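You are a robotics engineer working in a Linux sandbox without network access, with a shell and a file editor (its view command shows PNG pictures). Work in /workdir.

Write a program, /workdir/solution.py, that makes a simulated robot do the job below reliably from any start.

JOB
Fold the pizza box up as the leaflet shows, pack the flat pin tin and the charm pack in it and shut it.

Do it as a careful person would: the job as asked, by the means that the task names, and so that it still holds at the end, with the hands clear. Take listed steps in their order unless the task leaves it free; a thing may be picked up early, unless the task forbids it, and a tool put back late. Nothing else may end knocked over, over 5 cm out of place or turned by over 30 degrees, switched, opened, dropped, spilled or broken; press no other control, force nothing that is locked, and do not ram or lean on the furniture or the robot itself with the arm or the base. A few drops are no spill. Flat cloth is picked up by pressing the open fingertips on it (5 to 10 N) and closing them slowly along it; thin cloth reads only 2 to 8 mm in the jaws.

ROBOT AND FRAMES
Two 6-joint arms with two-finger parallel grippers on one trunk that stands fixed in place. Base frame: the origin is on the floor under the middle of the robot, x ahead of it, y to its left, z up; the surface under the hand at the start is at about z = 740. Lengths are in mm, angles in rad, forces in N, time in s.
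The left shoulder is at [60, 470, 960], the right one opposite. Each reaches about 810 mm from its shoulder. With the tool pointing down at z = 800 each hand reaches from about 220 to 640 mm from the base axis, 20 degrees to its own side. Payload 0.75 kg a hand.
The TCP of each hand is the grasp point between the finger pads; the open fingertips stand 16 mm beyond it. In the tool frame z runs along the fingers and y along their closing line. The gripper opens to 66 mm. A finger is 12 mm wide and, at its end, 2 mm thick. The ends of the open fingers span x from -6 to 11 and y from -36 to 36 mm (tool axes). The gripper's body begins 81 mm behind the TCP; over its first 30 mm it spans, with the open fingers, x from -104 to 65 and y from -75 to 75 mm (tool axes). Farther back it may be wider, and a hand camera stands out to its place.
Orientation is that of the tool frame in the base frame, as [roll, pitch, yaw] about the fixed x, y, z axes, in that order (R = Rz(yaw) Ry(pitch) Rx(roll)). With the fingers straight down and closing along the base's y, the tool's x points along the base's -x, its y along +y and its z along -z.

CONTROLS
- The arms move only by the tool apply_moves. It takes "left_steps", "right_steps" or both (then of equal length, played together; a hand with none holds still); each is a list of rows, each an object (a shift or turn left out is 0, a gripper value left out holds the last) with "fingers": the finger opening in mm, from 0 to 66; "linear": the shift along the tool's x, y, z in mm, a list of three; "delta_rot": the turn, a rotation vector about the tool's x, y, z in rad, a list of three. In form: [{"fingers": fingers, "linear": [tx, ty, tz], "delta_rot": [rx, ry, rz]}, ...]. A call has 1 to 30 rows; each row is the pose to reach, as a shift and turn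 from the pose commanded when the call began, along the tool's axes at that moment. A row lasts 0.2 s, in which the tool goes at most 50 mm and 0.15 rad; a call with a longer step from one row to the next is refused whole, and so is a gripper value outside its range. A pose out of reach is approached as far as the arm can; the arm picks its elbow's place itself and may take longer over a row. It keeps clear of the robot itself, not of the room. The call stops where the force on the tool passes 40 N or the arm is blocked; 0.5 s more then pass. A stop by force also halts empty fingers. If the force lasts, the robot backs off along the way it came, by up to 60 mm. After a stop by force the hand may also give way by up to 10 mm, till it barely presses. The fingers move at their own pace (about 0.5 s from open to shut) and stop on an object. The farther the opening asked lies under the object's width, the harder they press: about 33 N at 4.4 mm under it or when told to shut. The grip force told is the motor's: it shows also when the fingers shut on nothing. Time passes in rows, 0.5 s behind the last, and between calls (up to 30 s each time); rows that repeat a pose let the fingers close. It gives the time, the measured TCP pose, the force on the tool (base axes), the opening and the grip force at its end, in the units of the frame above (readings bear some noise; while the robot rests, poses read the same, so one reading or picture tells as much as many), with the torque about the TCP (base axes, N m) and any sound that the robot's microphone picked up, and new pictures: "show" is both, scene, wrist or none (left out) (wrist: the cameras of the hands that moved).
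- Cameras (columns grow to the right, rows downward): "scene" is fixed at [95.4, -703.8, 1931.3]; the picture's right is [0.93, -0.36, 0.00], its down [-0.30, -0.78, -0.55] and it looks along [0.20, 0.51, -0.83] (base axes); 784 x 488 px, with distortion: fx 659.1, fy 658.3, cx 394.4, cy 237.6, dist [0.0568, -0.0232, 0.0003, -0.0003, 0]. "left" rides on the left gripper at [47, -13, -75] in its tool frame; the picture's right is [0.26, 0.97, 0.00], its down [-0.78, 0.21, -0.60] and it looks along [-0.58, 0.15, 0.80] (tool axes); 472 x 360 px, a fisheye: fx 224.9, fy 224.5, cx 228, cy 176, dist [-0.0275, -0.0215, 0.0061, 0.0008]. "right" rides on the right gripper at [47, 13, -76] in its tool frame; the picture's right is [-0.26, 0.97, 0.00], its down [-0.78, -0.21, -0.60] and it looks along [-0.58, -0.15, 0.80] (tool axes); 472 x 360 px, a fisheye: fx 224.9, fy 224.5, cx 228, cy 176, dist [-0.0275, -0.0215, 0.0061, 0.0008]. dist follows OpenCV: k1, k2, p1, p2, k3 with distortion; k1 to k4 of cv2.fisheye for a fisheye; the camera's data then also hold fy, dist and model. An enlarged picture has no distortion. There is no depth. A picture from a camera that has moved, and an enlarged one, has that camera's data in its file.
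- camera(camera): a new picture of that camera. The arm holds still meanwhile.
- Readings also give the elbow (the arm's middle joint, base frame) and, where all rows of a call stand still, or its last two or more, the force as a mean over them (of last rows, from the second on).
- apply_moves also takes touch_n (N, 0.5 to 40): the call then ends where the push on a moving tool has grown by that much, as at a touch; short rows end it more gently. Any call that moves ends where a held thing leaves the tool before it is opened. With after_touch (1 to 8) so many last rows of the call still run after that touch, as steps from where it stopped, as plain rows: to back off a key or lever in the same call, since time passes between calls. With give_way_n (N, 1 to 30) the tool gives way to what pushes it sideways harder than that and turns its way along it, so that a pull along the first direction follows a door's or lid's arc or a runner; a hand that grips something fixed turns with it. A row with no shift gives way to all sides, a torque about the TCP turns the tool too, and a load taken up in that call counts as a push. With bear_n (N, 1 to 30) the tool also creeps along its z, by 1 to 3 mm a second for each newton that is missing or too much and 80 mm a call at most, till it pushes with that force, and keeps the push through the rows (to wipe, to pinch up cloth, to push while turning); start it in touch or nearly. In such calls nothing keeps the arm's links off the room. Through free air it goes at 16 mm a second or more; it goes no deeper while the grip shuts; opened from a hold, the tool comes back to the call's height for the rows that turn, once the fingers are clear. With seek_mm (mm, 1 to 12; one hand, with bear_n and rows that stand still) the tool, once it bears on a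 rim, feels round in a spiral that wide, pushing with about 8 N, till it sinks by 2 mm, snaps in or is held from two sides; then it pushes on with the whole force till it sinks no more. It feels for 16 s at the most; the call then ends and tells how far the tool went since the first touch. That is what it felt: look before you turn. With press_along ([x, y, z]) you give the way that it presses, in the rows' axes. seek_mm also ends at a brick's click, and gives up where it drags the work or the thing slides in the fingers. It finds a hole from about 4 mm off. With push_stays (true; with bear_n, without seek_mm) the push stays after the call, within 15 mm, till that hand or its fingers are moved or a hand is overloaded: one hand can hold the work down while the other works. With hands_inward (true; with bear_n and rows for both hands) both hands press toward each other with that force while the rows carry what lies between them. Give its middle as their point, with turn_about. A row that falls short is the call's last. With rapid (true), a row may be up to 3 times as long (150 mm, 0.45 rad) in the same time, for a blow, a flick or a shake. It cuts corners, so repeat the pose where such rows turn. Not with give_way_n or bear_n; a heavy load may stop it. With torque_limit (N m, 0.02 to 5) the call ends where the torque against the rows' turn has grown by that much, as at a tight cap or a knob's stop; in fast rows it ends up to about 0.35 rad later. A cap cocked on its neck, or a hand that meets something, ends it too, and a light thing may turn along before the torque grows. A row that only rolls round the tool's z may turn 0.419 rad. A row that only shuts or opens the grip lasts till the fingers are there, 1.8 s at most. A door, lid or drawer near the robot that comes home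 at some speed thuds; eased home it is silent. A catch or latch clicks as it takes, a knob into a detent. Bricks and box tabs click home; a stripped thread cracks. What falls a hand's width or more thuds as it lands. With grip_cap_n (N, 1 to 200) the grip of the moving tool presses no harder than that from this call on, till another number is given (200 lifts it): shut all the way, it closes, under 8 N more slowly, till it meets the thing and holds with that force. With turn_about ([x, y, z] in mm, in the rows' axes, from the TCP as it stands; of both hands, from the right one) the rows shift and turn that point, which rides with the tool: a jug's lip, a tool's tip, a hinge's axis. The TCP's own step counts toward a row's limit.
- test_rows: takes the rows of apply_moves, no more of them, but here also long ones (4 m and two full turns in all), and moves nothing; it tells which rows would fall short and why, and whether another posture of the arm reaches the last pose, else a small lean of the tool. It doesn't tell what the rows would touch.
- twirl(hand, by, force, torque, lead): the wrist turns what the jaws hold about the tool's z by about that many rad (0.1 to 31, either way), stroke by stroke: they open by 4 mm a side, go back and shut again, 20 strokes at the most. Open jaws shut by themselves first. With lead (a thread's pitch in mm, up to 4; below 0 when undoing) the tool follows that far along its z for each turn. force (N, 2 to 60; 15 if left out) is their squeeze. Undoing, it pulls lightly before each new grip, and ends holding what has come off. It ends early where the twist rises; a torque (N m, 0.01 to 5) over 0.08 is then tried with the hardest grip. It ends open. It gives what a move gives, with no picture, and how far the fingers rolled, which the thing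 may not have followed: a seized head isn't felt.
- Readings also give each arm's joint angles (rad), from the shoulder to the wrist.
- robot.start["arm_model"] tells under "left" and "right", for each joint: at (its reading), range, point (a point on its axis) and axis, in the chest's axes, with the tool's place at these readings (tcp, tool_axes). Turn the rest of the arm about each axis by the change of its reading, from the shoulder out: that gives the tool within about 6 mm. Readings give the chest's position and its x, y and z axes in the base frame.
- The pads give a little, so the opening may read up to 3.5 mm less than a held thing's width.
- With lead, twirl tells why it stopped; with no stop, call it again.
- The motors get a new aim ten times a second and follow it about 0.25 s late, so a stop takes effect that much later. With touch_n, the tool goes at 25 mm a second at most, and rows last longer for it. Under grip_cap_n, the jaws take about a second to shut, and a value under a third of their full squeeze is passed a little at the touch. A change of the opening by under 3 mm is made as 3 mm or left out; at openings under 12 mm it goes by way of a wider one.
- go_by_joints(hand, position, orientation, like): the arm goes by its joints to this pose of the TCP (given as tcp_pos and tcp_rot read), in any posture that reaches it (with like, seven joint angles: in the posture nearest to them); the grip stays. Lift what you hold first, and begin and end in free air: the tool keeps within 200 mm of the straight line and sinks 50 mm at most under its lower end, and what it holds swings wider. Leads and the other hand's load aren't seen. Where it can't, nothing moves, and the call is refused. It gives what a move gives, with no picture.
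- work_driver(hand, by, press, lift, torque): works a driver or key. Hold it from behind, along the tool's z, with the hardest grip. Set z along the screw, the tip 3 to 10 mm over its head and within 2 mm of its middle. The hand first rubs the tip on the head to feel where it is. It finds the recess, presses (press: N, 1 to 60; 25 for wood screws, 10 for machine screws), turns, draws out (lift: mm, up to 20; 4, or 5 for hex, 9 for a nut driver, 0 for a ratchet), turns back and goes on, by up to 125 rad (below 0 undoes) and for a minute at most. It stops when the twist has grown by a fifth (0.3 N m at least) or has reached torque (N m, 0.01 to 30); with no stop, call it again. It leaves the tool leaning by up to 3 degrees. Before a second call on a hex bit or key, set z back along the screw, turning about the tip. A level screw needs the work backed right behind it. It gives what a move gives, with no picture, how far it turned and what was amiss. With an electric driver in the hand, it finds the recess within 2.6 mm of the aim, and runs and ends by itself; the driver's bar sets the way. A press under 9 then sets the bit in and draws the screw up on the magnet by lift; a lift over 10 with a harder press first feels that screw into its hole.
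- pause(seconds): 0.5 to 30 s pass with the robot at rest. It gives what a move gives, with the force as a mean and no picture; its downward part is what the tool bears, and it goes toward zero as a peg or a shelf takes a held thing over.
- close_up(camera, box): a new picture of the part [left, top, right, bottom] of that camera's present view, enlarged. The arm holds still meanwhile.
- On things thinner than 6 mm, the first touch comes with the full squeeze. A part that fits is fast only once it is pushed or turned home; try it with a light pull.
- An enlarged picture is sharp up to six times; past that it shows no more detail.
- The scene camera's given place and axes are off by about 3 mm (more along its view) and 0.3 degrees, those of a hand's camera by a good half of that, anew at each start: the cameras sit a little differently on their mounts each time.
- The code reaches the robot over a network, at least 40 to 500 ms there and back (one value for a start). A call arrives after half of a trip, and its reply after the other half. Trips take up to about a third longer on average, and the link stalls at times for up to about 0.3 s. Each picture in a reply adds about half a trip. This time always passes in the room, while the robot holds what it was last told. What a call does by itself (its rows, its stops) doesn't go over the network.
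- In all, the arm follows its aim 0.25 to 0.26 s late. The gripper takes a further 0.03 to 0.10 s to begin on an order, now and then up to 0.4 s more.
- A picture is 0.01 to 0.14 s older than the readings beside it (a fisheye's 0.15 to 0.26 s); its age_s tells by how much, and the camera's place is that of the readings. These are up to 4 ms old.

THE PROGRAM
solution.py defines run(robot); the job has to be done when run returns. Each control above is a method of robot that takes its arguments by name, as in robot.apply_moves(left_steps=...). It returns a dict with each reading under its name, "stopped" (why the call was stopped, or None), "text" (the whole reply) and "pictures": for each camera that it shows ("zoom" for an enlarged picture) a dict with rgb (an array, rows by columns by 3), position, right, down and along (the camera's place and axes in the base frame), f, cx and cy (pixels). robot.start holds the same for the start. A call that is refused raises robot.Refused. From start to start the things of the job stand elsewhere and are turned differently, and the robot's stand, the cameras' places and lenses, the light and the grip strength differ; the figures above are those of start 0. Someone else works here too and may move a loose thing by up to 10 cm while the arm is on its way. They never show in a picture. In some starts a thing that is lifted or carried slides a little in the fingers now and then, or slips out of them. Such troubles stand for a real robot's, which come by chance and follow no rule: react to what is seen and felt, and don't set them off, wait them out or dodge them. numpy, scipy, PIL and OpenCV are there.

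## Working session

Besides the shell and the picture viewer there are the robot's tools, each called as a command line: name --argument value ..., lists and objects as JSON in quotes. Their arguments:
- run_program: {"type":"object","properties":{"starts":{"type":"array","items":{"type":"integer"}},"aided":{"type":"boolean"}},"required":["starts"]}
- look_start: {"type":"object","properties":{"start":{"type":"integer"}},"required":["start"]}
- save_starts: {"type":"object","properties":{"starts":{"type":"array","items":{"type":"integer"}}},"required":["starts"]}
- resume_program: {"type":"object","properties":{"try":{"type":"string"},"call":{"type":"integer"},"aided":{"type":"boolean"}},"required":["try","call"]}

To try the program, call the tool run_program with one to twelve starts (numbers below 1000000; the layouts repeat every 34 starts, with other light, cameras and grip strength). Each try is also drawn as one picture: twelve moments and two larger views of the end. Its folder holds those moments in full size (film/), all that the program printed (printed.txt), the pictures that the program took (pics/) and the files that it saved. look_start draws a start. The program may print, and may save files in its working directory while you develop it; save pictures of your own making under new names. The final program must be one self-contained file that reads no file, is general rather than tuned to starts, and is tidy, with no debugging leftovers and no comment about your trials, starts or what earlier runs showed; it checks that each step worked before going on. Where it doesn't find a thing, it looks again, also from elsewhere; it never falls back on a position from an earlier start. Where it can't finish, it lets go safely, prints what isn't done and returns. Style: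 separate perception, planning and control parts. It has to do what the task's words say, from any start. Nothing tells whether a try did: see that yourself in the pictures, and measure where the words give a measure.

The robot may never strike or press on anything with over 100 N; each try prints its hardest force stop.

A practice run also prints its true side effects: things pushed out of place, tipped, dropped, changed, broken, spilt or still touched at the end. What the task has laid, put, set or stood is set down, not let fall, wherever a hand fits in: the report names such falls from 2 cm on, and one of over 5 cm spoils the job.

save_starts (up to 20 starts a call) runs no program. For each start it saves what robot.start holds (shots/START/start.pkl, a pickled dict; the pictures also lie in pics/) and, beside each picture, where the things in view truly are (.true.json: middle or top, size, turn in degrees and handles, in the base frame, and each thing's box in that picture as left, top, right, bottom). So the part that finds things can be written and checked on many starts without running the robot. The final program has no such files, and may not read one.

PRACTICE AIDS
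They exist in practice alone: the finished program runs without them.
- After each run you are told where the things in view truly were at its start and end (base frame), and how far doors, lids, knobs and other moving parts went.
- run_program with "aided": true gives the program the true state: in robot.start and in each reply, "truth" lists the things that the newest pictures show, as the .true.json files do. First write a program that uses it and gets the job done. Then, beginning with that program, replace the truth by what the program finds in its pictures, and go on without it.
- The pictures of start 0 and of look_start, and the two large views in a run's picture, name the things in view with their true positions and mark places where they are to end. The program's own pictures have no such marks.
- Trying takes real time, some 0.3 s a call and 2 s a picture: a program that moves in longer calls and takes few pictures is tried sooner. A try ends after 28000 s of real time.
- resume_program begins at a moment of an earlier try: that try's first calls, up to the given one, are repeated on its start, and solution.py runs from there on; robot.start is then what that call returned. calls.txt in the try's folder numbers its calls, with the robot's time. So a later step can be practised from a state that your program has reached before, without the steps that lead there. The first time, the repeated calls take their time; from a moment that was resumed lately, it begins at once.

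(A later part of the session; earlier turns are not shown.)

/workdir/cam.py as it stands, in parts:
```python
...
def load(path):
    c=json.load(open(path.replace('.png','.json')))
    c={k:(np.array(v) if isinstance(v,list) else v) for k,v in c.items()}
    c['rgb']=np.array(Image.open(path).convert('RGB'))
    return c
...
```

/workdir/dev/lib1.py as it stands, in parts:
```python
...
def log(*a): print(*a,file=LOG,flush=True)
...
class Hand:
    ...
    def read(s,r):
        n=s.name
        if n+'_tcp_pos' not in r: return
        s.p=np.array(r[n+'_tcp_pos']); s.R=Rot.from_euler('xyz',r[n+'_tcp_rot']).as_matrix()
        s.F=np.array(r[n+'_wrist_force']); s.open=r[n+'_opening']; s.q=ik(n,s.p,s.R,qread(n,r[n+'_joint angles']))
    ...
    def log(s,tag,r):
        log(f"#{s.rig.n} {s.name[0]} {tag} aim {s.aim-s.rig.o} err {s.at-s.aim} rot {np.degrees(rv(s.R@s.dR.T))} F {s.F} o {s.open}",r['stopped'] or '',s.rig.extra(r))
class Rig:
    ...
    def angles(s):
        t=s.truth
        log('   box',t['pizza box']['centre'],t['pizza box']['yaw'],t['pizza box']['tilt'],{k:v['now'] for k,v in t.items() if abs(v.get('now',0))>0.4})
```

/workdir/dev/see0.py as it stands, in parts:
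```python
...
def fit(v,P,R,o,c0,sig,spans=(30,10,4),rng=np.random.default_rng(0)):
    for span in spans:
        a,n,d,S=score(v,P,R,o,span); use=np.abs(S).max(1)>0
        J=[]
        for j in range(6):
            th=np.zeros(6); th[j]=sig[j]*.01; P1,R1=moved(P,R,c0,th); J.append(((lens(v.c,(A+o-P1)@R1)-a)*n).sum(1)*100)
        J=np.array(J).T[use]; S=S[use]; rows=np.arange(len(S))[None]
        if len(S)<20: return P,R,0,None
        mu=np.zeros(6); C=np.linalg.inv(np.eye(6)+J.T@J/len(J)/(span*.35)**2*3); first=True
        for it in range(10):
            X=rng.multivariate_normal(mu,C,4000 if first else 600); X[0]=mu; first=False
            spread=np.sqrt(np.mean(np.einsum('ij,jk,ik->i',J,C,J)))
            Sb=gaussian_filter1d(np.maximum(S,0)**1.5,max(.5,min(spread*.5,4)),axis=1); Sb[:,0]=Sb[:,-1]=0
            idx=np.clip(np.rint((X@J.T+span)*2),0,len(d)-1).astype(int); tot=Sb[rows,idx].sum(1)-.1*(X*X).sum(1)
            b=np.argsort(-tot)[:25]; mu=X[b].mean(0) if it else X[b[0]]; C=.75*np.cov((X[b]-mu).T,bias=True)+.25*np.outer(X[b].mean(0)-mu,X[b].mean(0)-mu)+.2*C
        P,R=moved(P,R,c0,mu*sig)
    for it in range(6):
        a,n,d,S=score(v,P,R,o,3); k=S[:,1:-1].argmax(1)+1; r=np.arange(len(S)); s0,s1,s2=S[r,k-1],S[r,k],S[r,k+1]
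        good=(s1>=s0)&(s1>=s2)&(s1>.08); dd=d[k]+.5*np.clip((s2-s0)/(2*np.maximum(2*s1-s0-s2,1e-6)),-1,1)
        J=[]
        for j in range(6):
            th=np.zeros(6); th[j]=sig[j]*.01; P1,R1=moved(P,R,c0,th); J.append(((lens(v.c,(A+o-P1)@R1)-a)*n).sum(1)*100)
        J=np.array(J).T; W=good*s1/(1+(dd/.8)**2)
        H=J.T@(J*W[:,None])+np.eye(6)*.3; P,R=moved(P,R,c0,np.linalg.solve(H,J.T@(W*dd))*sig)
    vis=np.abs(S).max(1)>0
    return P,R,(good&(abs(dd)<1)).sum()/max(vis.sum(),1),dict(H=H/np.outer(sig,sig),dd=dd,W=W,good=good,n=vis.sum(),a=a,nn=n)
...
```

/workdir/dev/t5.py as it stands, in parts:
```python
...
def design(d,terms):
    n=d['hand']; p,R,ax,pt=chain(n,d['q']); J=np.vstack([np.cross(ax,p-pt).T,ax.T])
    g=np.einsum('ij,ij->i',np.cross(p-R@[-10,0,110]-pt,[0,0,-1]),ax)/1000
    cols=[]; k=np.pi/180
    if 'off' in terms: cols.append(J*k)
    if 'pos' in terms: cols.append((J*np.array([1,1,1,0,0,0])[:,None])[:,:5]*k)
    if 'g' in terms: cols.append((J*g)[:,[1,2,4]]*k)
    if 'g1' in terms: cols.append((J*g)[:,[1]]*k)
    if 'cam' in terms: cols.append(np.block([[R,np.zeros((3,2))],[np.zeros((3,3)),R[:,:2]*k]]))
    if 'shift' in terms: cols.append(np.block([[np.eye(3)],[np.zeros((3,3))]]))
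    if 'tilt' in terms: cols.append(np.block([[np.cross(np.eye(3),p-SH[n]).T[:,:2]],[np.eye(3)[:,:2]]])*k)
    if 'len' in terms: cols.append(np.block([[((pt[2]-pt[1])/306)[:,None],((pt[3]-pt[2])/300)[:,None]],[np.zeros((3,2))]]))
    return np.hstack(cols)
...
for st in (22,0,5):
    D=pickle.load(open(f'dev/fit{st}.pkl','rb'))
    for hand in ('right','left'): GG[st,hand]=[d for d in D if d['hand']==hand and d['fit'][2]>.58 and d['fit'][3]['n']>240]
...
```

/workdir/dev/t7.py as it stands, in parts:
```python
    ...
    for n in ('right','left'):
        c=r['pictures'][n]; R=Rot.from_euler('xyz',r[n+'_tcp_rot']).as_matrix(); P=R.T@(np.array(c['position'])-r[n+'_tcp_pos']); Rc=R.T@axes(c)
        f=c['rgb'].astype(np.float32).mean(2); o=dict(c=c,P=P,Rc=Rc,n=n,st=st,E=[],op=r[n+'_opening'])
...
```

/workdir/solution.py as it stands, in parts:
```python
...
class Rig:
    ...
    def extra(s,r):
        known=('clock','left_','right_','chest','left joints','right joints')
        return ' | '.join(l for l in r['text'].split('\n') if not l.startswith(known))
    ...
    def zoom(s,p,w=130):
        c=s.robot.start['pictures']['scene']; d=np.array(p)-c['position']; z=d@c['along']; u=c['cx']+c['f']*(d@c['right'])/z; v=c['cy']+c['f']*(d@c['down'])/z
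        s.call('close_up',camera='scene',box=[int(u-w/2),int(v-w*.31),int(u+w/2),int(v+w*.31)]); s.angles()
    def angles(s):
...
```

```bash
mkdir -p /workdir/src && cd /workdir && cat > src/a_geom.py <<'EOF'
"""Folds a pizza box from its flat blank, packs two things in it and shuts it.

The file has four parts: models (the arms and the box), perception, control and planning.
Lengths are in mm and forces in N; angles are in rad unless their name or use says degrees.
"""
import cv2
import numpy as np
from scipy.ndimage import gaussian_filter1d
from scipy.spatial.transform import Rotation

X, Y, Z = np.eye(3)
TABLE = 740.0
rad, deg, norm = np.radians, np.degrees, np.linalg.norm


# ======================================================================== models

def vec(*values):
    return np.array(values, float)


def unit(v):
    return np.asarray(v, float) / norm(v)


def turn(v):
    """The rotation matrix of a rotation vector."""
    return Rotation.from_rotvec(v).as_matrix()


def rotvec(R):
    return Rotation.from_matrix(R).as_rotvec()


def rot_y(a):
    c, s = np.cos(a), np.sin(a)
    return np.array([[c, 0, s], [0, 1, 0], [-s, 0, c]])


def rot_z(a):
    c, s = np.cos(a), np.sin(a)
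    return np.array([[c, -s, 0], [s, c, 0], [0, 0, 1]])


def frame(z, y):
    """The tool orientation with the fingers along z and closing as nearly along y as may be."""
    z = unit(z)
    y = unit(y - z * np.dot(y, z))
    return np.c_[np.cross(y, z), y, z]


def wrap(a):
    return (a + np.pi) % (2 * np.pi) - np.pi


class Chain:
    """The kinematics of one arm: waist, shoulder, elbow, forearm roll, wrist pitch, wrist roll."""
    LOW = vec(-3.05, -1.81, .035, -3.05, -1.83, -3.05)
    HIGH = vec(3.05, 1.22, 3.1, 3.05, 2.199, 3.05)
    UPPER, FORE, HAND = vec(59.55, 0, 300), 300., 199.8

    def __init__(self, name):
        left = name == 'left'
        self.shoulder = vec(60, 470 if left else -470, 960)
        self.mirror = vec(-1, 1, 1, -1, 1, -1) if left else np.ones(6)

    def forward(self, q):
        """The TCP, the tool's axes, and each joint's axis and a point on it."""
        R1 = rot_z(q[0])
        R2 = R1 @ rot_y(q[1])
        R3 = R2 @ rot_y(q[2])
        R4 = R3 @ rot_z(q[3])
        R5 = R4 @ rot_y(q[4])
        elbow = self.shoulder + R2 @ self.UPPER
        wrist = elbow + R3[:, 2] * self.FORE
        axes = np.array([Z, R1[:, 1], R2[:, 1], R3[:, 2], R4[:, 1], R5[:, 2]])
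        points = np.array([self.shoulder, self.shoulder, elbow, wrist, wrist, wrist])
        return wrist + R5[:, 2] * self.HAND, R5 @ rot_z(q[5]), axes, points

    def inverse(self, p, R, near=None):
        w = p - R[:, 2] * self.HAND - self.shoulder
        upper, offset = norm(self.UPPER), np.arctan2(self.UPPER[0], self.UPPER[2])
        bend = np.arccos(np.clip((w @ w - upper ** 2 - self.FORE ** 2) / (2 * upper * self.FORE), -1, 1))
        lean = np.arctan2(np.hypot(w[0], w[1]), w[2]) - np.arctan2(self.FORE * np.sin(bend),
                                                                   upper + self.FORE * np.cos(bend))
        arm = vec(np.arctan2(w[1], w[0]), lean - offset, bend + offset)
        M = (rot_z(arm[0]) @ rot_y(lean + bend)).T @ R
        a, b, c = np.arctan2(M[1, 2], M[0, 2]), np.arccos(np.clip(M[2, 2], -1, 1)), np.arctan2(M[2, 1], -M[2, 0])
        both = np.r_[arm, a, b, c], np.r_[arm, wrap(a + np.pi), -b, wrap(c + np.pi)]
        return both[0] if near is None else min(both, key=lambda q: np.abs(q - near).sum())

    def levers(self, q, point, direction):
        """The lever (m) about each joint of a force on a point that is given in the tool frame."""
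        p, R, axes, points = self.forward(q)
        return np.einsum('ij,ij->i', np.cross(p + R @ point - points, direction), axes) / 1000

    def weight_levers(self, q):
        return self.levers(q, vec(10, 0, -110), -Z)


def mirrored(half):
    return half + [(-x, y) for x, y in half[::-1]]


class Box:
    """The blank as a tree of stiff panels. Its frame lies under the middle of the base, y toward the front wall."""
    THICK = 3.
    # name: parent, a point of the crease, the direction away from it, the outline (clockwise; * for each side)
    PANELS = {
        'base': (None, None, None, mirrored([(91.5, 96.5), (91.5, -96.5)])),
        'side*': ('base', (91.5, 0), (1, 0), [(91.5, 93.5), (141, 93.5), (141, -93.5), (91.5, -93.5)]),
        'front ear*': ('side*', (0, 93.5), (0, 1), [(95, 153.7), (129.3, 153.7), (139, 133.6), (139, 93.5), (95, 93.5)]),
        'back ear*': ('side*', (0, -93.5), (0, -1),
                      [(95, -93.5), (139, -93.5), (139, -130.7), (128, -149.8), (95, -149.8)]),
        'front wall': ('base', (0, 96.5), (0, 1), mirrored([(93.4, 145.5), (93.4, 96.5)])),
        'wall top': ('front wall', (0, 145.5), (0, 1), mirrored([(88.9, 152.5), (88.9, 145.5)])),
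        'inner wall': ('wall top', (0, 152.5), (0, 1), mirrored([(86.3, 200.1), (88.6, 152.5)])),
        'back wall': ('base', (0, -96.5), (0, -1), mirrored([(92, -96.5), (92, -146)])),
        'lid': ('back wall', (0, -146), (0, -1), mirrored([(87.3, -146), (87.3, -328.7)])),
        'wing*': ('lid', (87.3, 0), (1, 0), [(87.3, -152.7), (95.3, -152.7), (108.5, -164.2), (119, -180.7),
                                             (128, -198.8), (128, -307), (87.3, -322.5)]),
        'flap': ('lid', (0, -328.7), (0, -1), mirrored([(81.6, -328.7), (70.4, -369.2)])),
    }

    def __init__(self):
        self.parent, self.pivot, self.out, self.outline = {}, {}, {}, {}
        for key, (parent, pivot, out, outline) in self.PANELS.items():
            for s in (-1, 1) if '*' in key else (1,):
                mark = '+' if s > 0 else '-'
                name = key.replace('*', mark)
                self.outline[name] = (np.array(outline) * (s, 1))[::s]
                if parent:
                    self.parent[name] = parent.replace('*', mark)
                    self.pivot[name] = vec(s * pivot[0], pivot[1], self.THICK / 2)
                    self.out[name] = vec(s * out[0], out[1], 0)
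        self.names = list(self.outline)

    def poses(self, angles):
        """For each panel (R, t), which take its points from the flat blank to where these folds put them."""
        poses = {'base': (np.eye(3), np.zeros(3))}
        for name, parent in self.parent.items():
            R, t = poses[parent]
            fold = turn(np.cross(self.out[name], Z) * angles.get(name, 0.))
            poses[name] = R @ fold, t + R @ (self.pivot[name] - fold @ self.pivot[name])
        return poses

    def carries(self, name, panel):
        """Whether the crease of the first panel moves the second."""
        while panel != 'base' and panel != name:
            panel = self.parent[panel]
        return panel == name


BOX = Box()
EOF
cat > src/b_see.py <<'EOF'


# ======================================================================== perception

class View:
    """A picture with its lens, its log brightness and a mask that leaves out the dark arms."""

    def __init__(self, picture):
        self.data = picture
        self.rgb = np.asarray(picture['rgb'])
        self.position = np.array(picture['position'], float)
        self.axes = np.c_[picture['right'], picture['down'], picture['along']].astype(float)
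        rgb = self.rgb.astype(np.float32)
        self.light = np.log(rgb + 10) @ np.float32([.25, .35, .4])
        dark = (cv2.GaussianBlur(rgb[..., 0], (0, 0), 1) < 70).astype(np.uint8)
        dark = cv2.morphologyEx(dark, cv2.MORPH_OPEN, np.ones((5, 5), np.uint8))
        self.clear = (1 - cv2.dilate(dark, np.ones((9, 9), np.uint8))).astype(np.float32)

    def pixels(self, d):
        """Where points that are given in the camera's axes show in the picture."""
        c, (x, y, z) = self.data, np.moveaxis(d, -1, 0)
        k = c.get('dist')
        if c.get('model') == 'fisheye':
            r = np.maximum(np.hypot(x, y), 1e-9)
            a = np.arctan2(r, z)
            s = a * np.polyval([k[3], k[2], k[1], k[0], 1], np.minimum(a * a, 2.5)) / r
            u, v = x * s, y * s
        else:
            u, v = x / np.maximum(z, 1), y / np.maximum(z, 1)
            if c.get('model') == 'radial':
                r2 = np.minimum(u * u + v * v, 1)
                s = np.polyval([k[4], k[1], k[0], 1], r2)
                u, v = (u * s + 2 * k[2] * u * v + k[3] * (r2 + 2 * u * u),
                        v * s + 2 * k[3] * u * v + k[2] * (r2 + 2 * v * v))
        return np.stack([c['cx'] + c['f'] * u, c['cy'] + c.get('fy', c['f']) * v], -1)

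    def project(self, points, pose=None):
        position, axes = pose or (self.position, self.axes)
        return self.pixels((points - position) @ axes)


def sample(image, uv):
    uv = np.asarray(uv, np.float32)
    return cv2.remap(image, uv[..., 0], uv[..., 1], cv2.INTER_LINEAR, borderValue=0)


def peaks(score, offsets):
    """The place and height of the highest point in each row of scores; no height where it lies at an end."""
    k = score[:, 1:-1].argmax(1) + 1
    before, top, after = (score[np.arange(len(score)), k + i] for i in (-1, 0, 1))
    shift = np.clip((after - before) / (2 * np.maximum(2 * top - before - after, 1e-9)), -1, 1)
    return offsets[k] + shift * (offsets[1] - offsets[0]), top * (top >= before) * (top >= after)


class Marks:
    """Points along the box's rims, creases and slots. Each has two borders, a and b, and a direction."""
    RIMS = {
        'side*': [[(141, 92), (141, -92)]],
        'front ear*': [[(97, 153.7), (129.3, 153.7), (139, 133.6), (139, 96)]],
        'back ear*': [[(139, -96), (139, -130.7), (128, -149.8), (104, -149.8)]],
        'inner wall': [[(0, 200.1), (31, 200.1)], [(35, 202.7), (65, 202.7)], [(69, 200.1), (86.3, 200.1), (88.3, 157)]],
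        'wing*': [[(100, -156.8), (108.5, -164.2), (119, -180.7), (128, -198.8), (128, -307), (89, -321.9)]],
        'flap': [[(81, -331), (70.4, -369.2), (0, -369.2)]],
    }
    LINES = [
        ('base', (91.5, 88), (91.5, -90), 4), ('base', (0, -96.5), (88, -96.5), 4), ('base', (0, 97), (28, 97), 4),
        ('base', (34, 90.3), (67.5, 90.3), 4.3), ('back wall', (0, -146), (85, -146), 4),
        ('lid', (87.3, -156), (87.3, -320), 4), ('lid', (0, -328.7), (78, -328.7), 4),
        ('side*', (98, 94), (137, 94), 4), ('side*', (98, -94), (137, -94), 4),
        ('front wall', (94.2, 100), (94.2, 143), 1.6), ('back wall', (93.5, -100), (93.5, -143), 3),
    ]

    def __init__(self, step=5.):
        rows = []
        for s in (1, -1):
            def add(panel, p, q, width):
                p, q = vec(*p, BOX.THICK), vec(*q, BOX.THICK)
                along, count = unit(q - p), max(1, round(norm(q - p) / step))
                across = np.cross(Z, along)
                for i in range(count):
                    m = p + (q - p) * (i + .5) / count
                    a, b = (m - across * width / 2, m + across * width / 2) if width else (m, m - Z * BOX.THICK)
                    index = BOX.names.index(panel.replace('*', '+' if s > 0 else '-'))
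                    rows.append((np.array([a, b, along, across]) * (s, 1, 1), index, not width))
            for panel, lines in self.RIMS.items():
                for line in lines:
                    for p, q in zip(line, line[1:]):
                        add(panel, p, q, 0)
            for line in self.LINES:
                add(*line)
        self.flat, self.panel, self.rim = (np.array(c) for c in zip(*rows))

    def place(self, angles):
        """Both borders and the directions along and across, for these folds, in the box's frame."""
        poses = BOX.poses(angles)
        R, t = (np.array([poses[n][i] for n in BOX.names])[self.panel] for i in (0, 1))
        a, b, along, across = np.einsum('nij,nkj->kni', R, self.flat)
        return a + t, b + t, along, across


MARKS = Marks()


class Fit:
    """Finds the place of a camera in the box's frame from the box's lines in its picture.

    A change of the camera's place is a shift and a turn about the camera: six numbers.
    """

    def __init__(self, view, pose, covariance, angles):
        self.view, self.pose, self.angles = view, pose, angles
        self.start, self.prior = pose, np.linalg.inv(covariance)
        self.quality, self.count, self.information = 0., 0, np.zeros((6, 6))

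    def change(self):
        return np.r_[self.pose[0] - self.start[0], rotvec(self.pose[1] @ self.start[1].T)]

    def move(self, step):
        self.pose = self.pose[0] + step[:3], turn(step[3:]) @ self.pose[1]

    def measure(self, span):
        """For each mark: how well it fits at each offset across its line, and its offset for each change."""
        view, (a, b, along, across) = self.view, MARKS.place(self.angles)
        uv = view.project(a, self.pose)
        tangent = view.project(a + along, self.pose) - uv
        scale = norm(tangent, axis=1)
        normal = tangent[:, ::-1] * (1, -1) / scale[:, None]

        def offset(points):
            return ((view.project(points, self.pose) - uv) * normal).sum(1)
        normal *= np.sign(offset(a + across))[:, None]
        width = np.maximum(offset(b), 0)
        offsets = np.arange(-span - 8, span + 8.1, .5)
        light, clear = 0, (((a - self.pose[0]) @ self.pose[1][:, 2] > 20) & (scale > .25))[:, None]
        for k in range(-2, 3):
            grid = (uv + tangent * k)[:, None] + normal[:, None] * offsets[:, None]
            light, clear = light + sample(view.light, grid) / 5, clear * sample(view.clear, grid)
        slope = 2 * gaussian_filter1d(light, 1.6, axis=1, order=1)
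        slope = np.tanh((slope - gaussian_filter1d(slope, 8, axis=1)) / .04) * clear
        apart = np.where(MARKS.rim & (width == 0), 0, np.clip(width, 2, 8))
        rows, columns = np.mgrid[:len(a), 16:len(offsets) - 16]
        first, second = (sample(np.float32(slope), np.dstack([columns + (width + k * apart)[:, None], rows]))
                         for k in (-1, 1))
        score = np.where(apart[:, None] > 0, .7 * (second - first), first) * np.minimum(scale, 1)[:, None]
        gradient = np.stack([offset(a + e * .1) * 10 for e in (X, Y, Z)], 1)
        jacobian = -np.c_[gradient, np.cross(a - self.pose[0], gradient)]
        seen = clear[:, len(offsets) // 2] > .5 if span < 5 else np.abs(score).max(1) > 0
        return offsets[16:-16], score[seen], jacobian[seen]

    def search(self, span, rng):
        """Draws changes, keeps the best and draws again round them."""
        offsets, score, J = self.measure(span)
        if len(J) < 20:
            return
        score, rows, done = np.maximum(score, 0) ** 1.5, np.arange(len(J)), self.change()
        mean, spread = np.zeros(6), np.linalg.inv(self.prior + J.T @ J / len(J) * 12 / span ** 2)
        for i in range(10):
            draws = mean + rng.standard_normal((600 if i else 5000, 6)) @ np.linalg.cholesky(spread).T
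            draws[0] = mean
            blur = np.sqrt(np.mean(np.einsum('ij,jk,ik->i', J, spread, J)))
            soft = gaussian_filter1d(score, np.clip(blur / 2, .5, 4), axis=1)
            soft[:, [0, -1]] = 0
            where = np.clip(np.rint((draws @ J.T + span) * 2), 0, len(offsets) - 1).astype(int)
            merit = soft[rows, where].sum(1) - .2 * np.einsum('ij,jk,ik->i', draws + done, self.prior, draws + done)
            best = draws[np.argsort(-merit)[:25]]
            mean = best.mean(0) if i else best[0]
            spread = .8 * (best - mean).T @ (best - mean) / len(best) + .2 * spread
        self.move(mean)

    def refine(self):
        offsets, score, J = self.measure(3)
        if len(J) < 20:
            return
        miss, height = peaks(score, offsets)
        weight = .25 * height * (height > .08) / (1 + (miss / .8) ** 2)
        self.information = J.T @ (J * weight[:, None])
        self.move(np.linalg.solve(self.information + self.prior, J.T @ (weight * miss) - self.prior @ self.change()))
        self.count, self.quality = len(J), np.mean((height > .08) & (np.abs(miss) < 1))

    def run(self, spans):
        rng = np.random.default_rng(0)
        for span in spans:
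            self.search(span, rng)
        for _ in range(6):
            self.refine()
        return self


class World:
    """A Kalman filter for the box's place and for how each hand truly stands against its readings.

    An arm's numbers: six joint offsets, three for bending under weight, a shift and a tilt of its foot, and a shift
    and a turn of its camera on the mount. The box's numbers: x, y and its turn about z.
    """
    ARM_SPREAD = np.r_[rad([1, .6, .6, 2.7, 2.3, 3.8, .5, 1.5, 3]), 7, 5, 5, rad([.3, .3]), 1.6, 1.6, 1.7, rad([.17] * 3)]
    PICTURE_SPREAD = np.r_[.4, .4, .4, rad([.1, .1, .1])]
    MOUNTS = {'right': (vec(48, 12.5, -75.8), np.array([[-.256, .9667, 0], [-.7757, -.2054, -.5967], [-.5768, -.1528, .8025]]).T),
              'left': (vec(48, -12.5, -75.8), np.array([[.256, .9667, 0], [-.7757, .2054, -.5967], [-.5768, .1528, .8025]]).T)}
    PARTS = {'left': slice(0, 20), 'right': slice(20, 40), 'box': slice(40, 43)}

    def __init__(self):
        self.chains = {name: Chain(name) for name in self.MOUNTS}
        self.x = np.zeros(43)
        self.P = np.diag(np.r_[self.ARM_SPREAD, self.ARM_SPREAD, 100, 100, 1] ** 2)
        self.angles = {}
        for name, chain in self.chains.items():
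            self.x[self.PARTS[name].start + 6] = rad(.4)
            for y in (0, chain.shoulder[1] / 2):
                q = chain.inverse(vec(400, y, 800), frame(-Z, Y))
                H = self.slopes(lambda x: self.tool(name, q, x))[:3]
                self.update(H, np.eye(3) / 7 ** 2, chain.forward(q)[0] - self.tool(name, q)[0])

    def update(self, H, information, miss):
        gain = self.P @ H.T @ np.linalg.solve(information @ H @ self.P @ H.T + np.eye(len(H)), information)
        self.x = self.x + gain @ miss
        self.P = self.P - gain @ H @ self.P
        self.P = (self.P + self.P.T) / 2

    def slopes(self, pose_of):
        """How a pose shifts and turns with each number of the filter."""
        p, R = pose_of(self.x)
        moved = [pose_of(self.x + e) for e in np.eye(len(self.x)) * 1e-5]
        return np.array([np.r_[a - p, rotvec(A @ R.T)] for a, A in moved]).T / 1e-5

    def joint_errors(self, name, q, e):
        levers = self.chains[name].weight_levers(q)
        return e[:6] + vec(0, e[6], e[7], 0, e[8], 0) * levers

    def tool(self, name, q, x=None):
        """The true pose of a tool at these joint readings."""
        e, chain = (self.x if x is None else x)[self.PARTS[name]], self.chains[name]
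        p, R = chain.forward(q + self.joint_errors(name, q, e))[:2]
        tilt = turn(np.r_[e[12:14], 0])
        return chain.shoulder + e[9:12] + tilt @ (p - chain.shoulder), tilt @ R

    def readings(self, name, p, R, near=None):
        """The joint readings at which a tool truly has this pose."""
        e, chain = self.x[self.PARTS[name]], self.chains[name]
        tilt = turn(np.r_[e[12:14], 0])
        q = chain.inverse(chain.shoulder + (p - chain.shoulder - e[9:12]) @ tilt, tilt.T @ R, near)
        return q - self.joint_errors(name, q, e)

    def box(self, x=None):
        e = (self.x if x is None else x)[self.PARTS['box']]
        return vec(e[0], e[1], TABLE), rot_z(e[2])

    def camera(self, name, q, x=None):
        """The true pose of a hand's camera."""
        e, (p, R) = (self.x if x is None else x)[self.PARTS[name]], self.tool(name, q, x)
        place, axes = self.MOUNTS[name]
        return p + R @ (place + e[14:17]), R @ turn(e[17:20]) @ axes

    def camera_in_box(self, name, q, x=None):
        (p, R), (o, B) = self.camera(name, q, x), self.box(x)
        return (p - o) @ B, B.T @ R

    def set_box(self, place, spread):
        part = self.PARTS['box']
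        self.x[part], self.P[part], self.P[:, part] = place, 0, 0
        self.loosen_box(*spread)

    def loosen_box(self, shift, degrees):
        part = self.PARTS['box']
        self.P[part, part] += np.diag([shift, shift, rad(degrees)]) ** 2

    def see_fingers(self, name, view, opening):
        """Finds the camera's shift on its mount from the outlines of the open fingers."""
        far = 1 if name == 'left' else -1
        lines = [(s, a, b) for s in (1, -1) for a, b in (((2.5, 0, 15.6), (7.5, 0, 15.6)), ((10.5, 4.25, 11), (14.9, 12.7, -10)))]
        lines.append((far, (-.9, 0, 10), (-9.5, 0, -30)))
        points = np.array([np.linspace(a, b, 8) * (1, s, 1) + Y * s * opening / 2 for s, a, b in lines])
        along = np.repeat([unit(p[-1] - p[0]) for p in points], 8, 0)
        points, (place, axes), shift = points.reshape(-1, 3), self.MOUNTS[name], np.zeros(3)
        grey = view.rgb.astype(np.float32).mean(2)
        for span, tolerance in ((9, 4), (7, 1.5), (4, .5), (2.5, .5)):
            uv = view.project(points, (place + shift, axes))
            normal = (view.project(points + along * .1, (place + shift, axes)) - uv)[:, ::-1] * (1, -1)
            normal /= norm(normal, axis=1)[:, None]
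            offsets = np.arange(-span, span + .1, .25)
            profile = sample(grey, uv[:, None] + normal[:, None] * offsets[:, None])
            miss, height = peaks(np.abs(gaussian_filter1d(profile, 3, axis=1, order=1)), offsets)
            J = np.stack([((view.project(points, (place + shift + e * .1, axes)) - uv) * normal).sum(1) * 10
                          for e in (X, Y, Z)], 1)
            weight = (height > 2) / (1 + (miss / tolerance) ** 2)
            shift += np.linalg.solve(J.T @ (J * weight[:, None]) + np.eye(3) * .1, J.T @ (weight * miss) - shift * .1)
        if weight.mean() > .6:
            H = np.eye(len(self.x))[self.PARTS[name]][14:17]
            self.update(H, np.eye(3) / .5 ** 2, shift - H @ self.x)
        return weight.mean() > .6

    def see_box(self, name, q, view, spans=(12, 4), least=.55):
        """Fits the box to a hand's picture and, if it fits, learns from it. Gives the fit."""
        H = self.slopes(lambda x: self.camera_in_box(name, q, x))
        noise = np.diag(self.PICTURE_SPREAD ** 2)
        covariance = H @ self.P @ H.T + noise
        fit = Fit(view, self.camera_in_box(name, q), covariance * 1.5, self.angles).run(spans)
        fit.good = fit.quality > least and fit.count > 60
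        if fit.good:
            own = fit.information + np.eye(6) * 1e-6
            change = np.linalg.solve(own, (own + fit.prior) @ fit.change())
            self.update(H, np.linalg.inv(np.linalg.inv(own) + noise), change)
        return fit
EOF
cat > dev/t8.py <<'EOF'
import sys,time,pickle
exec(open('src/a_geom.py').read()+open('src/b_see.py').read())
np.set_printoptions(precision=1,suppress=True,linewidth=180)
for st in (22,0,5):
    D=pickle.load(open(f'dev/fit{st}.pkl','rb')); w=World(); w.set_box(vec(*D[0]['o'][:2]+[5,-4],.01),(7,1))
    for hand in ('right','left'):
        out=[]; t=time.time()
        for i,d in enumerate([d for d in D if d['hand']==hand]):
            v=View(d['pic'])
            if i==0: print(w.see_fingers(hand,v,66),w.x[w.PARTS[hand]][14:17])
            p0=w.tool(hand,d['q'])[0]-w.box()[0]
            f=w.see_box(hand,d['q'],v,spans=(36,12,4) if len(out)<2 else (8,))
            if f.good: out.append(w.tool(hand,d['q'])[0]-w.box()[0]-p0)
            if not f.good or i<6: print('  ',i,round(f.quality,2),f.count,f.change()[:3],deg(f.change()[3:]))
        out=np.array(out); print(st,hand,len(out),'innov',norm(out,axis=1),round(time.time()-t,1)); e=w.x[w.PARTS[hand]]; print('    ',deg(e[:9]),e[9:12],deg(e[12:14]),e[14:17],deg(e[17:]),w.x[40:]-[*D[0]['o'][:2],0])
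EOF
python3 dev/t8.py
```

```text
True [ 1.5  0.2 -2. ]
   0 0.81 238 [ 4.6 -2.  -0.1] [ 0.9 -1.5  5.4]
   1 0.77 531 [ 0.2  0.  -0.2] [ 0.  -0.1 -0. ]
   2 0.85 376 [-0.3 -0.2  0.2] [ 0.  -0.  -0.1]
   3 0.84 372 [ 0.3 -0.5 -0.2] [ 0.   0.  -0.1]
   4 0.74 283 [ 0.6 -0.9  0.7] [-0.1 -0.2  0. ]
   5 0.75 398 [-0.6 -0.3 -0.2] [ 0.  0. -0.]
22 right 26 innov [4.  0.2 0.2 0.4 1.1 0.4 0.2 0.2 0.2 0.3 0.  0.2 0.1 0.1 0.2 0.2 0.1 0.  0.  0.  0.2 0.  0.  0.1 0.2 0.1] 3.1
     [ 0.2 -0.3  0.3 -0.4 -1.5 -4.6  0.1 -0.2 -0.7] [-1.6 -1.8 -0.8] [-0.1 -0.1] [ 1.1  0.7 -1.8] [-0.1 -0.2 -0.1] [ 3.1 -3.3  0. ]
True [ 2.9 -0.8 -4. ]
   0 0.78 407 [-3.9  7.7  1.4] [-2.7  3.3  8. ]
   1 0.84 465 [ 0.5  0.5 -0.6] [-0.1 -0.1  0.3]
   2 0.72 388 [ 1.4  0.4 -0.7] [ 0.2 -0.2  0.1]
   3 0.83 308 [ 1.6  0.  -1.3] [ 0.2 -0.1  0.4]
   4 0.78 472 [ 0.1 -0.5  0.2] [-0.1 -0.2  0. ]
   5 0.8 537 [ 0.3  0.1 -0.4] [-0.  -0.1 -0. ]
22 left 26 innov [6.1 0.9 1.  2.1 0.4 0.2 0.2 0.3 0.1 0.1 0.2 0.3 0.1 0.1 0.1 0.2 0.1 0.1 0.  0.  0.  0.1 0.1 0.  0.  0.1] 3.0
     [ 1.1 -0.3 -0.2 -3.9  0.8 -7.1  0.2 -0.5  0.2] [ 1.8  0.9 -3. ] [-0.1 -0.3] [ 2.5 -0.9 -4. ] [-0.1 -0.2  0. ] [ 2.5 -4.   0. ]
True [ 1.4  1.2 -2.6]
   0 0.82 245 [ 2.1 -0.9 -0.7] [ 0.5 -0.4 -0.2]
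   1 0.81 520 [3.2 0.  0.3] [ 0.  -0.1  0.1]
   2 0.8 416 [-0.7  0.2 -0.1] [ 0.  -0.2 -0.1]
   3 0.8 397 [ 0.3 -0.2 -0.3] [-0.  -0.  -0.1]
   4 0.78 289 [ 0.6 -1.2  0.8] [-0.1 -0.1 -0. ]
   5 0.79 397 [-0.5 -0.3 -0. ] [-0. -0.  0.]
0 right 26 innov [2.8 1.9 0.4 0.3 1.2 0.3 0.2 0.2 0.4 0.3 0.  0.2 0.1 0.1 0.  0.2 0.2 0.  0.  0.  0.1 0.  0.1 0.2 0.1 0.1] 3.1
     [ 0.1 -0.2 -0.1  0.  -0.4  0.8  0.2 -0.3 -0.7] [-0.2 -1.2 -1.9] [-0.2 -0.2] [ 1.   1.6 -2.4] [-0.1 -0.1 -0.1] [ 2.1 -2.4  0. ]
True [ 0.4  2.1 -1.2]
   0 0.32 400 [13.2 12.   8.6] [ 0.4 -4.4  3. ]
   1 0.79 456 [2.2 6.5 3.7] [-0.8  4.7  2.6]
   2 0.74 363 [ 2.9  1.4 -0.8] [0.2 0.5 0. ]
   3 0.81 355 [ 2.1  0.1 -1.4] [0.2 0.3 0.4]
   4 0.78 462 [ 1.6 -0.4  0.4] [ 0. -0.  0.]
   5 0.74 533 [ 0.4  0.8 -0.4] [-0.  -0.2  0.1]
0 left 25 innov [7.3 1.7 2.7 1.3 0.6 0.2 0.1 0.1 0.2 0.1 0.3 0.4 0.1 0.  0.2 0.1 0.1 0.1 0.  0.1 0.1 0.1 0.  0.1 0.1] 3.1
     [ 1.3 -0.4  0.  -3.8  3.5 -1.7  0.  -0.3 -0.4] [ 8.9 -1.  -3.1] [-0.2  0.1] [-0.2  2.2 -1.3] [-0.  -0.1 -0. ] [-0.6 -4.2  0. ]
True [ 0.1  1.1 -1.3]
   0 0.85 255 [ 6.8 -3.8 -0.3] [-2.2 -0.6  2.3]
   1 0.77 472 [ 3.7  0.6 -0. ] [-0.2 -0.1  0. ]
   2 0.85 424 [0.2 0.2 0.3] [-0.1  0.  -0. ]
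   3 0.83 410 [ 0.9 -0.4  0. ] [ 0.   0.1 -0. ]
   4 0.8 289 [ 0.2 -0.8  0.4] [-0.1 -0.1 -0. ]
   5 0.64 277 [-0.4 -0.3 -0.1] [-0.   0.2  0.1]
5 right 26 innov [8.  2.  0.2 0.6 0.8 0.4 0.3 0.2 0.5 0.3 0.2 0.2 0.  0.1 0.1 0.1 0.1 0.1 0.1 0.  0.  0.1 0.  0.1 0.  0.1] 3.0
     [ 0.6 -0.1 -0.2 -1.8  1.8 -0.6  0.2 -0.3  0.6] [ 3.8  1.5 -1.5] [-0.2 -0.1] [-0.5  1.6 -1.1] [-0.1 -0.2 -0.1] [-0.9 -1.4  0. ]
True [ 0.1  1.2 -1. ]
   0 0.8 335 [-7.6 -3.6 -1.4] [-0.8 -2.7 -2.1]
   1 0.82 385 [-0.6 -1.8 -0.7] [-0.2 -0.1  0.1]
   2 0.84 403 [-0.1 -0.2  0.1] [-0.2 -0.2  0.2]
   3 0.79 437 [ 0.2 -0.5  0.3] [-0.1 -0.1 -0.1]
   4 0.8 527 [-0.1 -0.5 -0.3] [0. 0. 0.]
   5 0.79 412 [ 0.1 -0.2 -0.3] [-0.  -0.2  0. ]
5 left 26 innov [8.5 2.1 0.6 0.6 0.3 0.2 0.2 0.1 0.3 0.1 0.2 0.1 0.2 0.1 0.1 0.1 0.1 0.1 0.  0.1 0.1 0.  0.  0.1 0.1 0. ] 3.0
     [-0.7 -0.   0.4  2.  -2.7  0.2  0.3 -0.5 -0.4] [-6.   0.8  0.6] [ 0.2 -0.3] [-0.6  1.1 -1. ] [-0.1 -0.   0. ] [ 0.9 -0.6 -0. ]
```

```bash
cd /workdir && cat > src/c_ctl.py <<'EOF'


# ======================================================================== control

class Step:
    """A place for the working point of a hand to go to. What is left out stays as it is."""

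    def __init__(self, at=None, R=None, push=None, fingers=None, pace=40., wait=0):
        self.at, self.R, self.push, self.fingers, self.pace, self.wait = at, R, push, fingers, pace, wait


class Arm:
    """Leads a point of one hand along true places, and aims past them by what sag, friction and a push take away."""
    SAG = vec(0, -2.3, -.1, 0, .3, 0), vec(0, 57.8, 21.9, 108, 55, -148)
    FRICTION = vec(2.7, 5, 6.1, 2.7, 5, 3.8), vec(.2, .585, .5, .23, .1, .06)
    STIFFNESS = vec(250, 260, 500, 55, 100, 30)

    def __init__(self, name, world, reply):
        self.name, self.world, self.chain = name, world, world.chains[name]
        self.point, self.push, self.fingers = vec(5, 0, 15.6), np.zeros(3), 66.
        self.way, self.trim = np.zeros(6), np.zeros((2, 6))
        self.read(reply)
        self.command, self.goal = self.reading, self.q

    def read(self, reply):
        name = self.name
        if name + '_tcp_pos' in reply:
            self.reading = vec(*reply[name + '_tcp_pos']), Rotation.from_euler('xyz', reply[name + '_tcp_rot']).as_matrix()
            self.q = self.chain.inverse(*self.reading, np.delete(reply[name + '_joint angles'], 2) * self.chain.mirror)
            self.force, self.opening = vec(*reply[name + '_wrist_force']), reply[name + '_opening']

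    def pose(self, q=None):
        """The true place of the working point and the tool's true axes."""
        p, R = self.world.tool(self.name, self.q if q is None else q)
        return p + R @ self.point, R

    def aim(self):
        return self.pose(self.goal)

    def joints(self, at, R):
        return self.world.readings(self.name, at - R @ self.point, R, self.goal)

    def play(self, q):
        """The middle and the half width of the band in which each joint comes to rest off its command."""
        bend = (self.SAG[1] * self.chain.levers(q, vec(10, 0, -110), -Z)
                - 1000 * self.chain.levers(q, self.point, self.push) / self.STIFFNESS)
        return (self.SAG[0] + bend) / 1000, (self.FRICTION[0] + self.FRICTION[1] * np.abs(bend)) / 1000

    def shares(self):
        return np.array([1 + self.way, 1 - self.way]) / 2

    def rows(self, steps):
        """The commanded poses and openings for these steps, one for each row."""
        rows, last = [], self.command
        for step in steps:
            (p0, R0), f0 = self.aim(), self.push
            p1, R1, f1 = (old if new is None else np.asarray(new, float)
                          for old, new in ((p0, step.at), (R0, step.R), (f0, step.push)))
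            self.fingers = self.fingers if step.fingers is None else step.fingers
            swing = rotvec(R0.T @ R1)
            count = int(max(norm(p1 - p0) / step.pace, norm(swing) / min(.13, step.pace / 150), norm(f1 - f0) / 4)) + 1
            for share in np.arange(1, count + 1) / count:
                q = self.joints(p0 + (p1 - p0) * share, R0 @ turn(swing * share))
                self.way = np.clip(self.way + (q - self.goal) / .002, -1, 1)
                self.goal, self.push = q, f0 + (f1 - f0) * share
                middle, half = self.play(q)
                p, R = self.chain.forward(q - middle + self.way * half - (self.shares() * self.trim).sum(0))[:2]
                rest = rotvec(last[1].T @ R)
                parts = int(max(norm(p - last[0]) / 48, norm(rest) / .145)) + 1
                rows += [(last[0] + (p - last[0]) * k / parts, last[1] @ turn(rest * k / parts), self.fingers)
                         for k in range(1, parts + 1)]
                last = p, R
            rows += [(*last, self.fingers)] * step.wait
        return rows

    def learn(self):
        """Notes, after a free move, by how much each joint missed on its present way."""
        self.trim = np.clip(self.trim + self.shares() * (self.q - self.goal), -.01, .01)

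    def settle(self):
        """Takes the place where the hand has come to rest as its goal."""
        self.goal = self.q


class Rig:
    """The robot: plays steps with one hand or both and takes pictures."""

    def __init__(self, robot, world):
        self.robot, self.world, self.reply = robot, world, robot.start
        self.left, self.right = self.arms = [Arm(name, world, robot.start) for name in ('left', 'right')]

    def call(self, control, **arguments):
        self.reply = getattr(self.robot, control)(**arguments)
        for arm in self.arms:
            arm.read(self.reply)
        return self.reply

    def play(self, plans, free=False, **options):
        """Plays each arm's steps, all at once. Tells whether they ran to their end."""
        rows = {arm: arm.rows(steps) for arm, steps in plans.items()}
        length = max(map(len, rows.values()))
        for first in range(0, length, 30):
            parts = {arm: (r + r[-1:] * length)[first:min(first + 30, length)] for arm, r in rows.items()}
            steps = {arm.name + '_steps': [dict(linear=((p - arm.command[0]) @ arm.command[1]).tolist(), fingers=float(f),
                                                delta_rot=rotvec(arm.command[1].T @ R).tolist()) for p, R, f in part]
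                     for arm, part in parts.items()}
            stopped = self.call('apply_moves', **steps, **options)['stopped']
            for arm, part in parts.items():
                arm.command = arm.reading if stopped else part[-1][:2]
                if stopped:
                    arm.goal, arm.push, arm.way = arm.q, np.zeros(3), np.zeros(6)
            if stopped:
                return False
        for arm in plans if free else ():
            arm.learn()
        return True

    def move(self, arm, *steps, **options):
        return self.play({arm: steps}, **options)

    def picture(self, name):
        return View(self.call('camera', camera=name)['pictures'][name])
EOF
cat > dev/dbg.py <<'EOF'


# ---- development helpers
import pickle, time
np.set_printoptions(precision=1, suppress=True, linewidth=170)
LOG=open('log.txt','w')
def log(*a): print(*a,file=LOG,flush=True)
TRUTH={}; NCALL=[0]; SHOTS=[]
def note(r):
    for x in r.get('truth') or []: TRUTH[x['name'].replace('pizza box ','')]=x
def angles_now():
    t=TRUTH
    if 'pizza box' not in t: return ''
    return f"{t['pizza box']['centre']} {t['pizza box']['yaw']} {t['pizza box']['tilt']} "+' '.join(f"{k}={v['now']}" for k,v in t.items() if abs(v.get('now',0))>0.4)
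_call=Rig.call
def call(self,control,**kw):
    r=_call(self,control,**kw); NCALL[0]+=1; note(r)
    extra=' | '.join(l for l in r['text'].split('\n') if not l.startswith(('clock','left_','right_','chest','left joints','right joints')))
    if r.get('stopped') or (extra and control not in ('camera','close_up')): log(f'  !#{NCALL[0]}',r.get('stopped'),extra[:300])
    if control in ('camera','close_up') and r.get('truth'): log(f'  #{NCALL[0]} T',angles_now())
    return r
Rig.call=call
_play=Rig.play
def play(self,plans,tag='',**kw):
    ok=_play(self,plans,**kw); o,B=self.world.box()
    for a in plans:
        p,R=a.pose(); p1,R1=a.aim()
        log(f"#{NCALL[0]} {a.name[0]} {tag} aim {(p1-o)@B} err {(p-p1)@B} rot {deg(rotvec(R@R1.T))} F {a.force} o {a.opening}")
    return ok
Rig.play=play
def zoom(rig,p,w=130):
    v=View(rig.robot.start['pictures']['scene']) if 'scene' in rig.robot.start.get('pictures',{}) else rig.picture('scene')
    u,v=v.project(np.array(p,float)); return rig.call('close_up',camera='scene',box=[int(u-w/2),int(v-w*.31),int(u+w/2),int(v+w*.31)])
def lean(toward,degrees,closing):
    return frame(unit(toward)*np.sin(rad(degrees))-Z*np.cos(rad(degrees)),closing)
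def look(rig,arm,spans=(10,4),learn=True):
    v=rig.picture(arm.name); w=rig.world; x,P=w.x.copy(),w.P.copy(); p0=arm.pose()[0]
    f=w.see_box(arm.name,arm.q,v,spans)
    SHOTS.append(dict(n=NCALL[0],hand=arm.name,pic=v.data,q=arm.q,x=x,P=P,truth=dict(TRUTH),opening=arm.opening))
    a=(arm.point-w.MOUNTS[arm.name][0]-w.x[w.PARTS[arm.name]][14:17])@w.MOUNTS[arm.name][1]
    log(f'   fit {f.quality:.2f} {f.count} {f.change()[:3]} {deg(f.change()[3:])} tip by picture',f.pose[0]+f.pose[1]@a)
    if not learn: w.x,w.P=x,P
    return f
def calibrate(rig):
    w=rig.world; o,B=w.box(); L,R=rig.arms
    for a in rig.arms: log('fingers',w.see_fingers(a.name,View(rig.robot.start['pictures'][a.name]),a.opening))
    rig.play({L:[Step(vec(300,300,950),frame(-Z,Y))]},free=True)
    for a,s in ((R,-1),(L,1)):
        u=unit((o-a.chain.shoulder)*(1,1,0)); side=np.cross(Z,u)
        for i,(p,t,roll) in enumerate((((-60,s*60,130),15,0),((-40,s*110,70),30,s*.8),((-20,s*30,60),25,-s*.8))):
            rig.move(a,Step(o+p,lean(u,t,side)@rot_z(roll)),free=True); look(rig,a,(36,12,4) if i==0 else (16,6))
        if a is R: rig.move(a,Step(o+(-100,-260,160),lean(Y,10,-X)),free=True)
def save(rig): pickle.dump(SHOTS,open('shots.pkl','wb'))
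def begin(robot):
    note(robot.start); w=World(); c=TRUTH['pizza box']['centre']; w.set_box(vec(c[0],c[1],0),(.5,.1)); return Rig(robot,w)
EOF
cat > dev/e7.py <<'EOF'
def run(robot):
    rig=begin(robot); L,R=rig.arms; w=rig.world; calibrate(rig); o,B=w.box()
    # hold
    A=lean(vec(.2,-1,0),35,X)
    rig.move(L,Step(o+(-20,70,40),A,fingers=0),Step(o+(-20,70,12),pace=8),free=True)
    rig.move(L,Step(o+(-20,70,3.5),pace=4),Step(push=-16*Z),tag='hold'); look(rig,L,learn=False)
    # near side wall
    t=20; y=-75
    A=frame(vec(np.sin(rad(t)),0,-np.cos(rad(t))),-X); R.point=vec(5,33,15.6)
    rig.move(R,Step(o+(-153,y,50),A),Step(o+(-153,y,12),pace=8),free=True); look(rig,R)
    o,B=w.box()
    rig.move(R,Step(o+(-153,y,.8),pace=4),Step(push=-4*Z),tag='down')
    rig.move(R,Step(o+(-141,y,.8),push=vec(4,0,-4),pace=3),tag='slide')
    rig.move(R,Step(push=vec(12,0,-3)),tag='push'); look(rig,R,learn=False)
    def arc(a,r=49.5,back=0): a=rad(a); return o+(-91.5-r*np.cos(a)-back*np.sin(a),y,1.5+r*np.sin(a)-back*np.cos(a))
    for a in (3,7,12,20,30):
        rig.move(R,Step(arc(a,back=.7),push=vec(12,0,1),pace=2),tag=f'lift {a}'); look(rig,R,learn=False)
    zoom(rig,o+(-80,0,0),200)
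    rig.move(R,Step(push=0*Z),Step(arc(30,62),pace=4),tag='away'); look(rig,R,learn=False)
    rig.move(R,Step(arc(0,62)+Z,pace=5),tag='low'); look(rig,R,learn=False)
    save(rig)
EOF
cat > mk.sh <<'EOF'
#!/bin/sh
cd /workdir; cat src/a_geom.py src/b_see.py src/c_ctl.py dev/dbg.py "$@" > solution.py; python3 -m py_compile solution.py
EOF
chmod +x mk.sh; ./mk.sh dev/e7.py
```

```text
(no output)
```

run_program --starts '[22]' --aided true

```text
start 22: the program ran to its end; ended at 60 s after 38 calls; force stops 0; side effects: swap box is still touched; picture: runs/016_start22/film.png
truly, at the start (base frame, mm): pizza box middle [440.0, -40.0, 741.0], turned -180.0 degrees; flat pin tin middle [493.0, 300.0, 756.0], turned -125.0 degrees; pizza box inside top [440.0, -42.0, 743.0], turned -180.0 degrees; charm pack middle [574.0, 252.0, 756.0], turned -116.0 degrees; pizza box inner wall middle [440.0, 136.0, 741.0], turned to 0.0 degrees (shut 90.0, open 0.0); notions board middle [533.0, 276.0, 744.0], turned -121.0 degrees; pizza box wall top middle [440.0, 109.0, 741.0], turned to -0.0 degrees (shut 90.0, open 0.0); pizza box right side middle [324.0, -40.0, 741.0], turned to 0.0 degrees (shut 90.0, open 0.0); pizza box right back ear middle [324.0, -161.0, 741.0], turned to 0.0 degrees (shut 90.0, open 0.0); pizza box front wall middle [440.0, 81.0, 741.0], turned to -0.0 degrees (shut 90.0, open 0.0); pizza box back wall middle [440.0, -162.0, 741.0], turned to -0.0 degrees (shut 90.0, open 0.0); pizza box right front ear middle [324.0, 82.0, 741.0], turned to -0.0 degrees (shut 90.0, open 0.0); pizza box left front ear middle [556.0, 82.0, 741.0], turned to -0.0 degrees (shut 90.0, open 0.0); pizza box right lid wing middle [334.0,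 -281.0, 741.0], turned to 0.0 degrees (shut 90.0, open 0.0); pizza box lid middle [440.0, -278.0, 741.0], turned to 0.0 degrees (shut 90.0, open 0.0); pizza box left side middle [556.0, -40.0, 741.0], turned to 0.0 degrees (shut 90.0, open 0.0)
truly, at the end (base frame, mm): pizza box middle [444.0, -39.0, 741.0], turned -178.0 degrees; flat pin tin middle [493.0, 300.0, 756.0], turned -125.0 degrees; pizza box inside top [444.0, -41.0, 743.0], turned -178.0 degrees; charm pack middle [574.0, 252.0, 756.0], turned -116.0 degrees; pizza box front wall middle [439.0, 82.0, 742.0], turned to 0.0 degrees (shut 90.0, open 0.0); pizza box right back ear middle [332.0, -164.0, 742.0], turned to 0.0 degrees (shut 90.0, open 0.0); pizza box right side middle [328.0, -43.0, 741.0], turned to 0.0 degrees (shut 90.0, open 0.0); pizza box wall top middle [438.0, 110.0, 742.0], turned to -0.0 degrees (shut 90.0, open 0.0); pizza box inner wall middle [437.0, 137.0, 742.0], turned to -0.0 degrees (shut 90.0, open 0.0); pizza box right front ear middle [323.0, 79.0, 742.0], turned to 0.0 degrees (shut 90.0, open 0.0); pizza box back wall middle [448.0, -161.0, 741.0], turned to -0.0 degrees (shut 90.0, open 0.0); pizza box left front ear middle [555.0, 87.0, 742.0], turned to 0.0 degrees (shut 90.0, open 0.0); pizza box left side middle [560.0, -35.0, 742.0], turned to 0.0 degrees (shut 90.0, open 0.0); pizza box right lid wing middle [346.0, -284.0, 742.0], turned to 0.0 degrees (shut 90.0, open 0.0); pizza box lid middle [452.0, -276.0, 741.0], turned to 0.0 degrees (shut 90.0, open 0.0); pizza box left back ear middle [564.0, -156.0, 742.0], turned to 0.0 degrees (shut 90.0, open 0.0)
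truly, parts that move: pizza box inner wall turns from 90 (shut) to 0 (open) degrees: 0 at the start, 0 to 0 on the way, -0 at the end; pizza box wall top turns from 90 (shut) to 0 (open) degrees: -0 at the start, -0 to -0 on the way, -0 at the end; pizza box right side turns from 90 (shut) to 0 (open) degrees: 0 at the start, 0 to 0 on the way, 0 at the end; pizza box right back ear turns from 90 (shut) to 0 (open) degrees: 0 at the start, 0 to 0 on the way, 0 at the end; pizza box front wall turns from 90 (shut) to 0 (open) degrees: -0 at the start, -0 to -0 on the way, 0 at the end; pizza box back wall turns from 90 (shut) to 0 (open) degrees: -0 at the start, -0 to -0 on the way, -0 at the end; pizza box right front ear turns from 90 (shut) to 0 (open) degrees: -0 at the start, -0 to -0 on the way, 0 at the end; pizza box left front ear turns from 90 (shut) to 0 (open) degrees: -0 at the start, -0 to -0 on the way, 0 at the end
```

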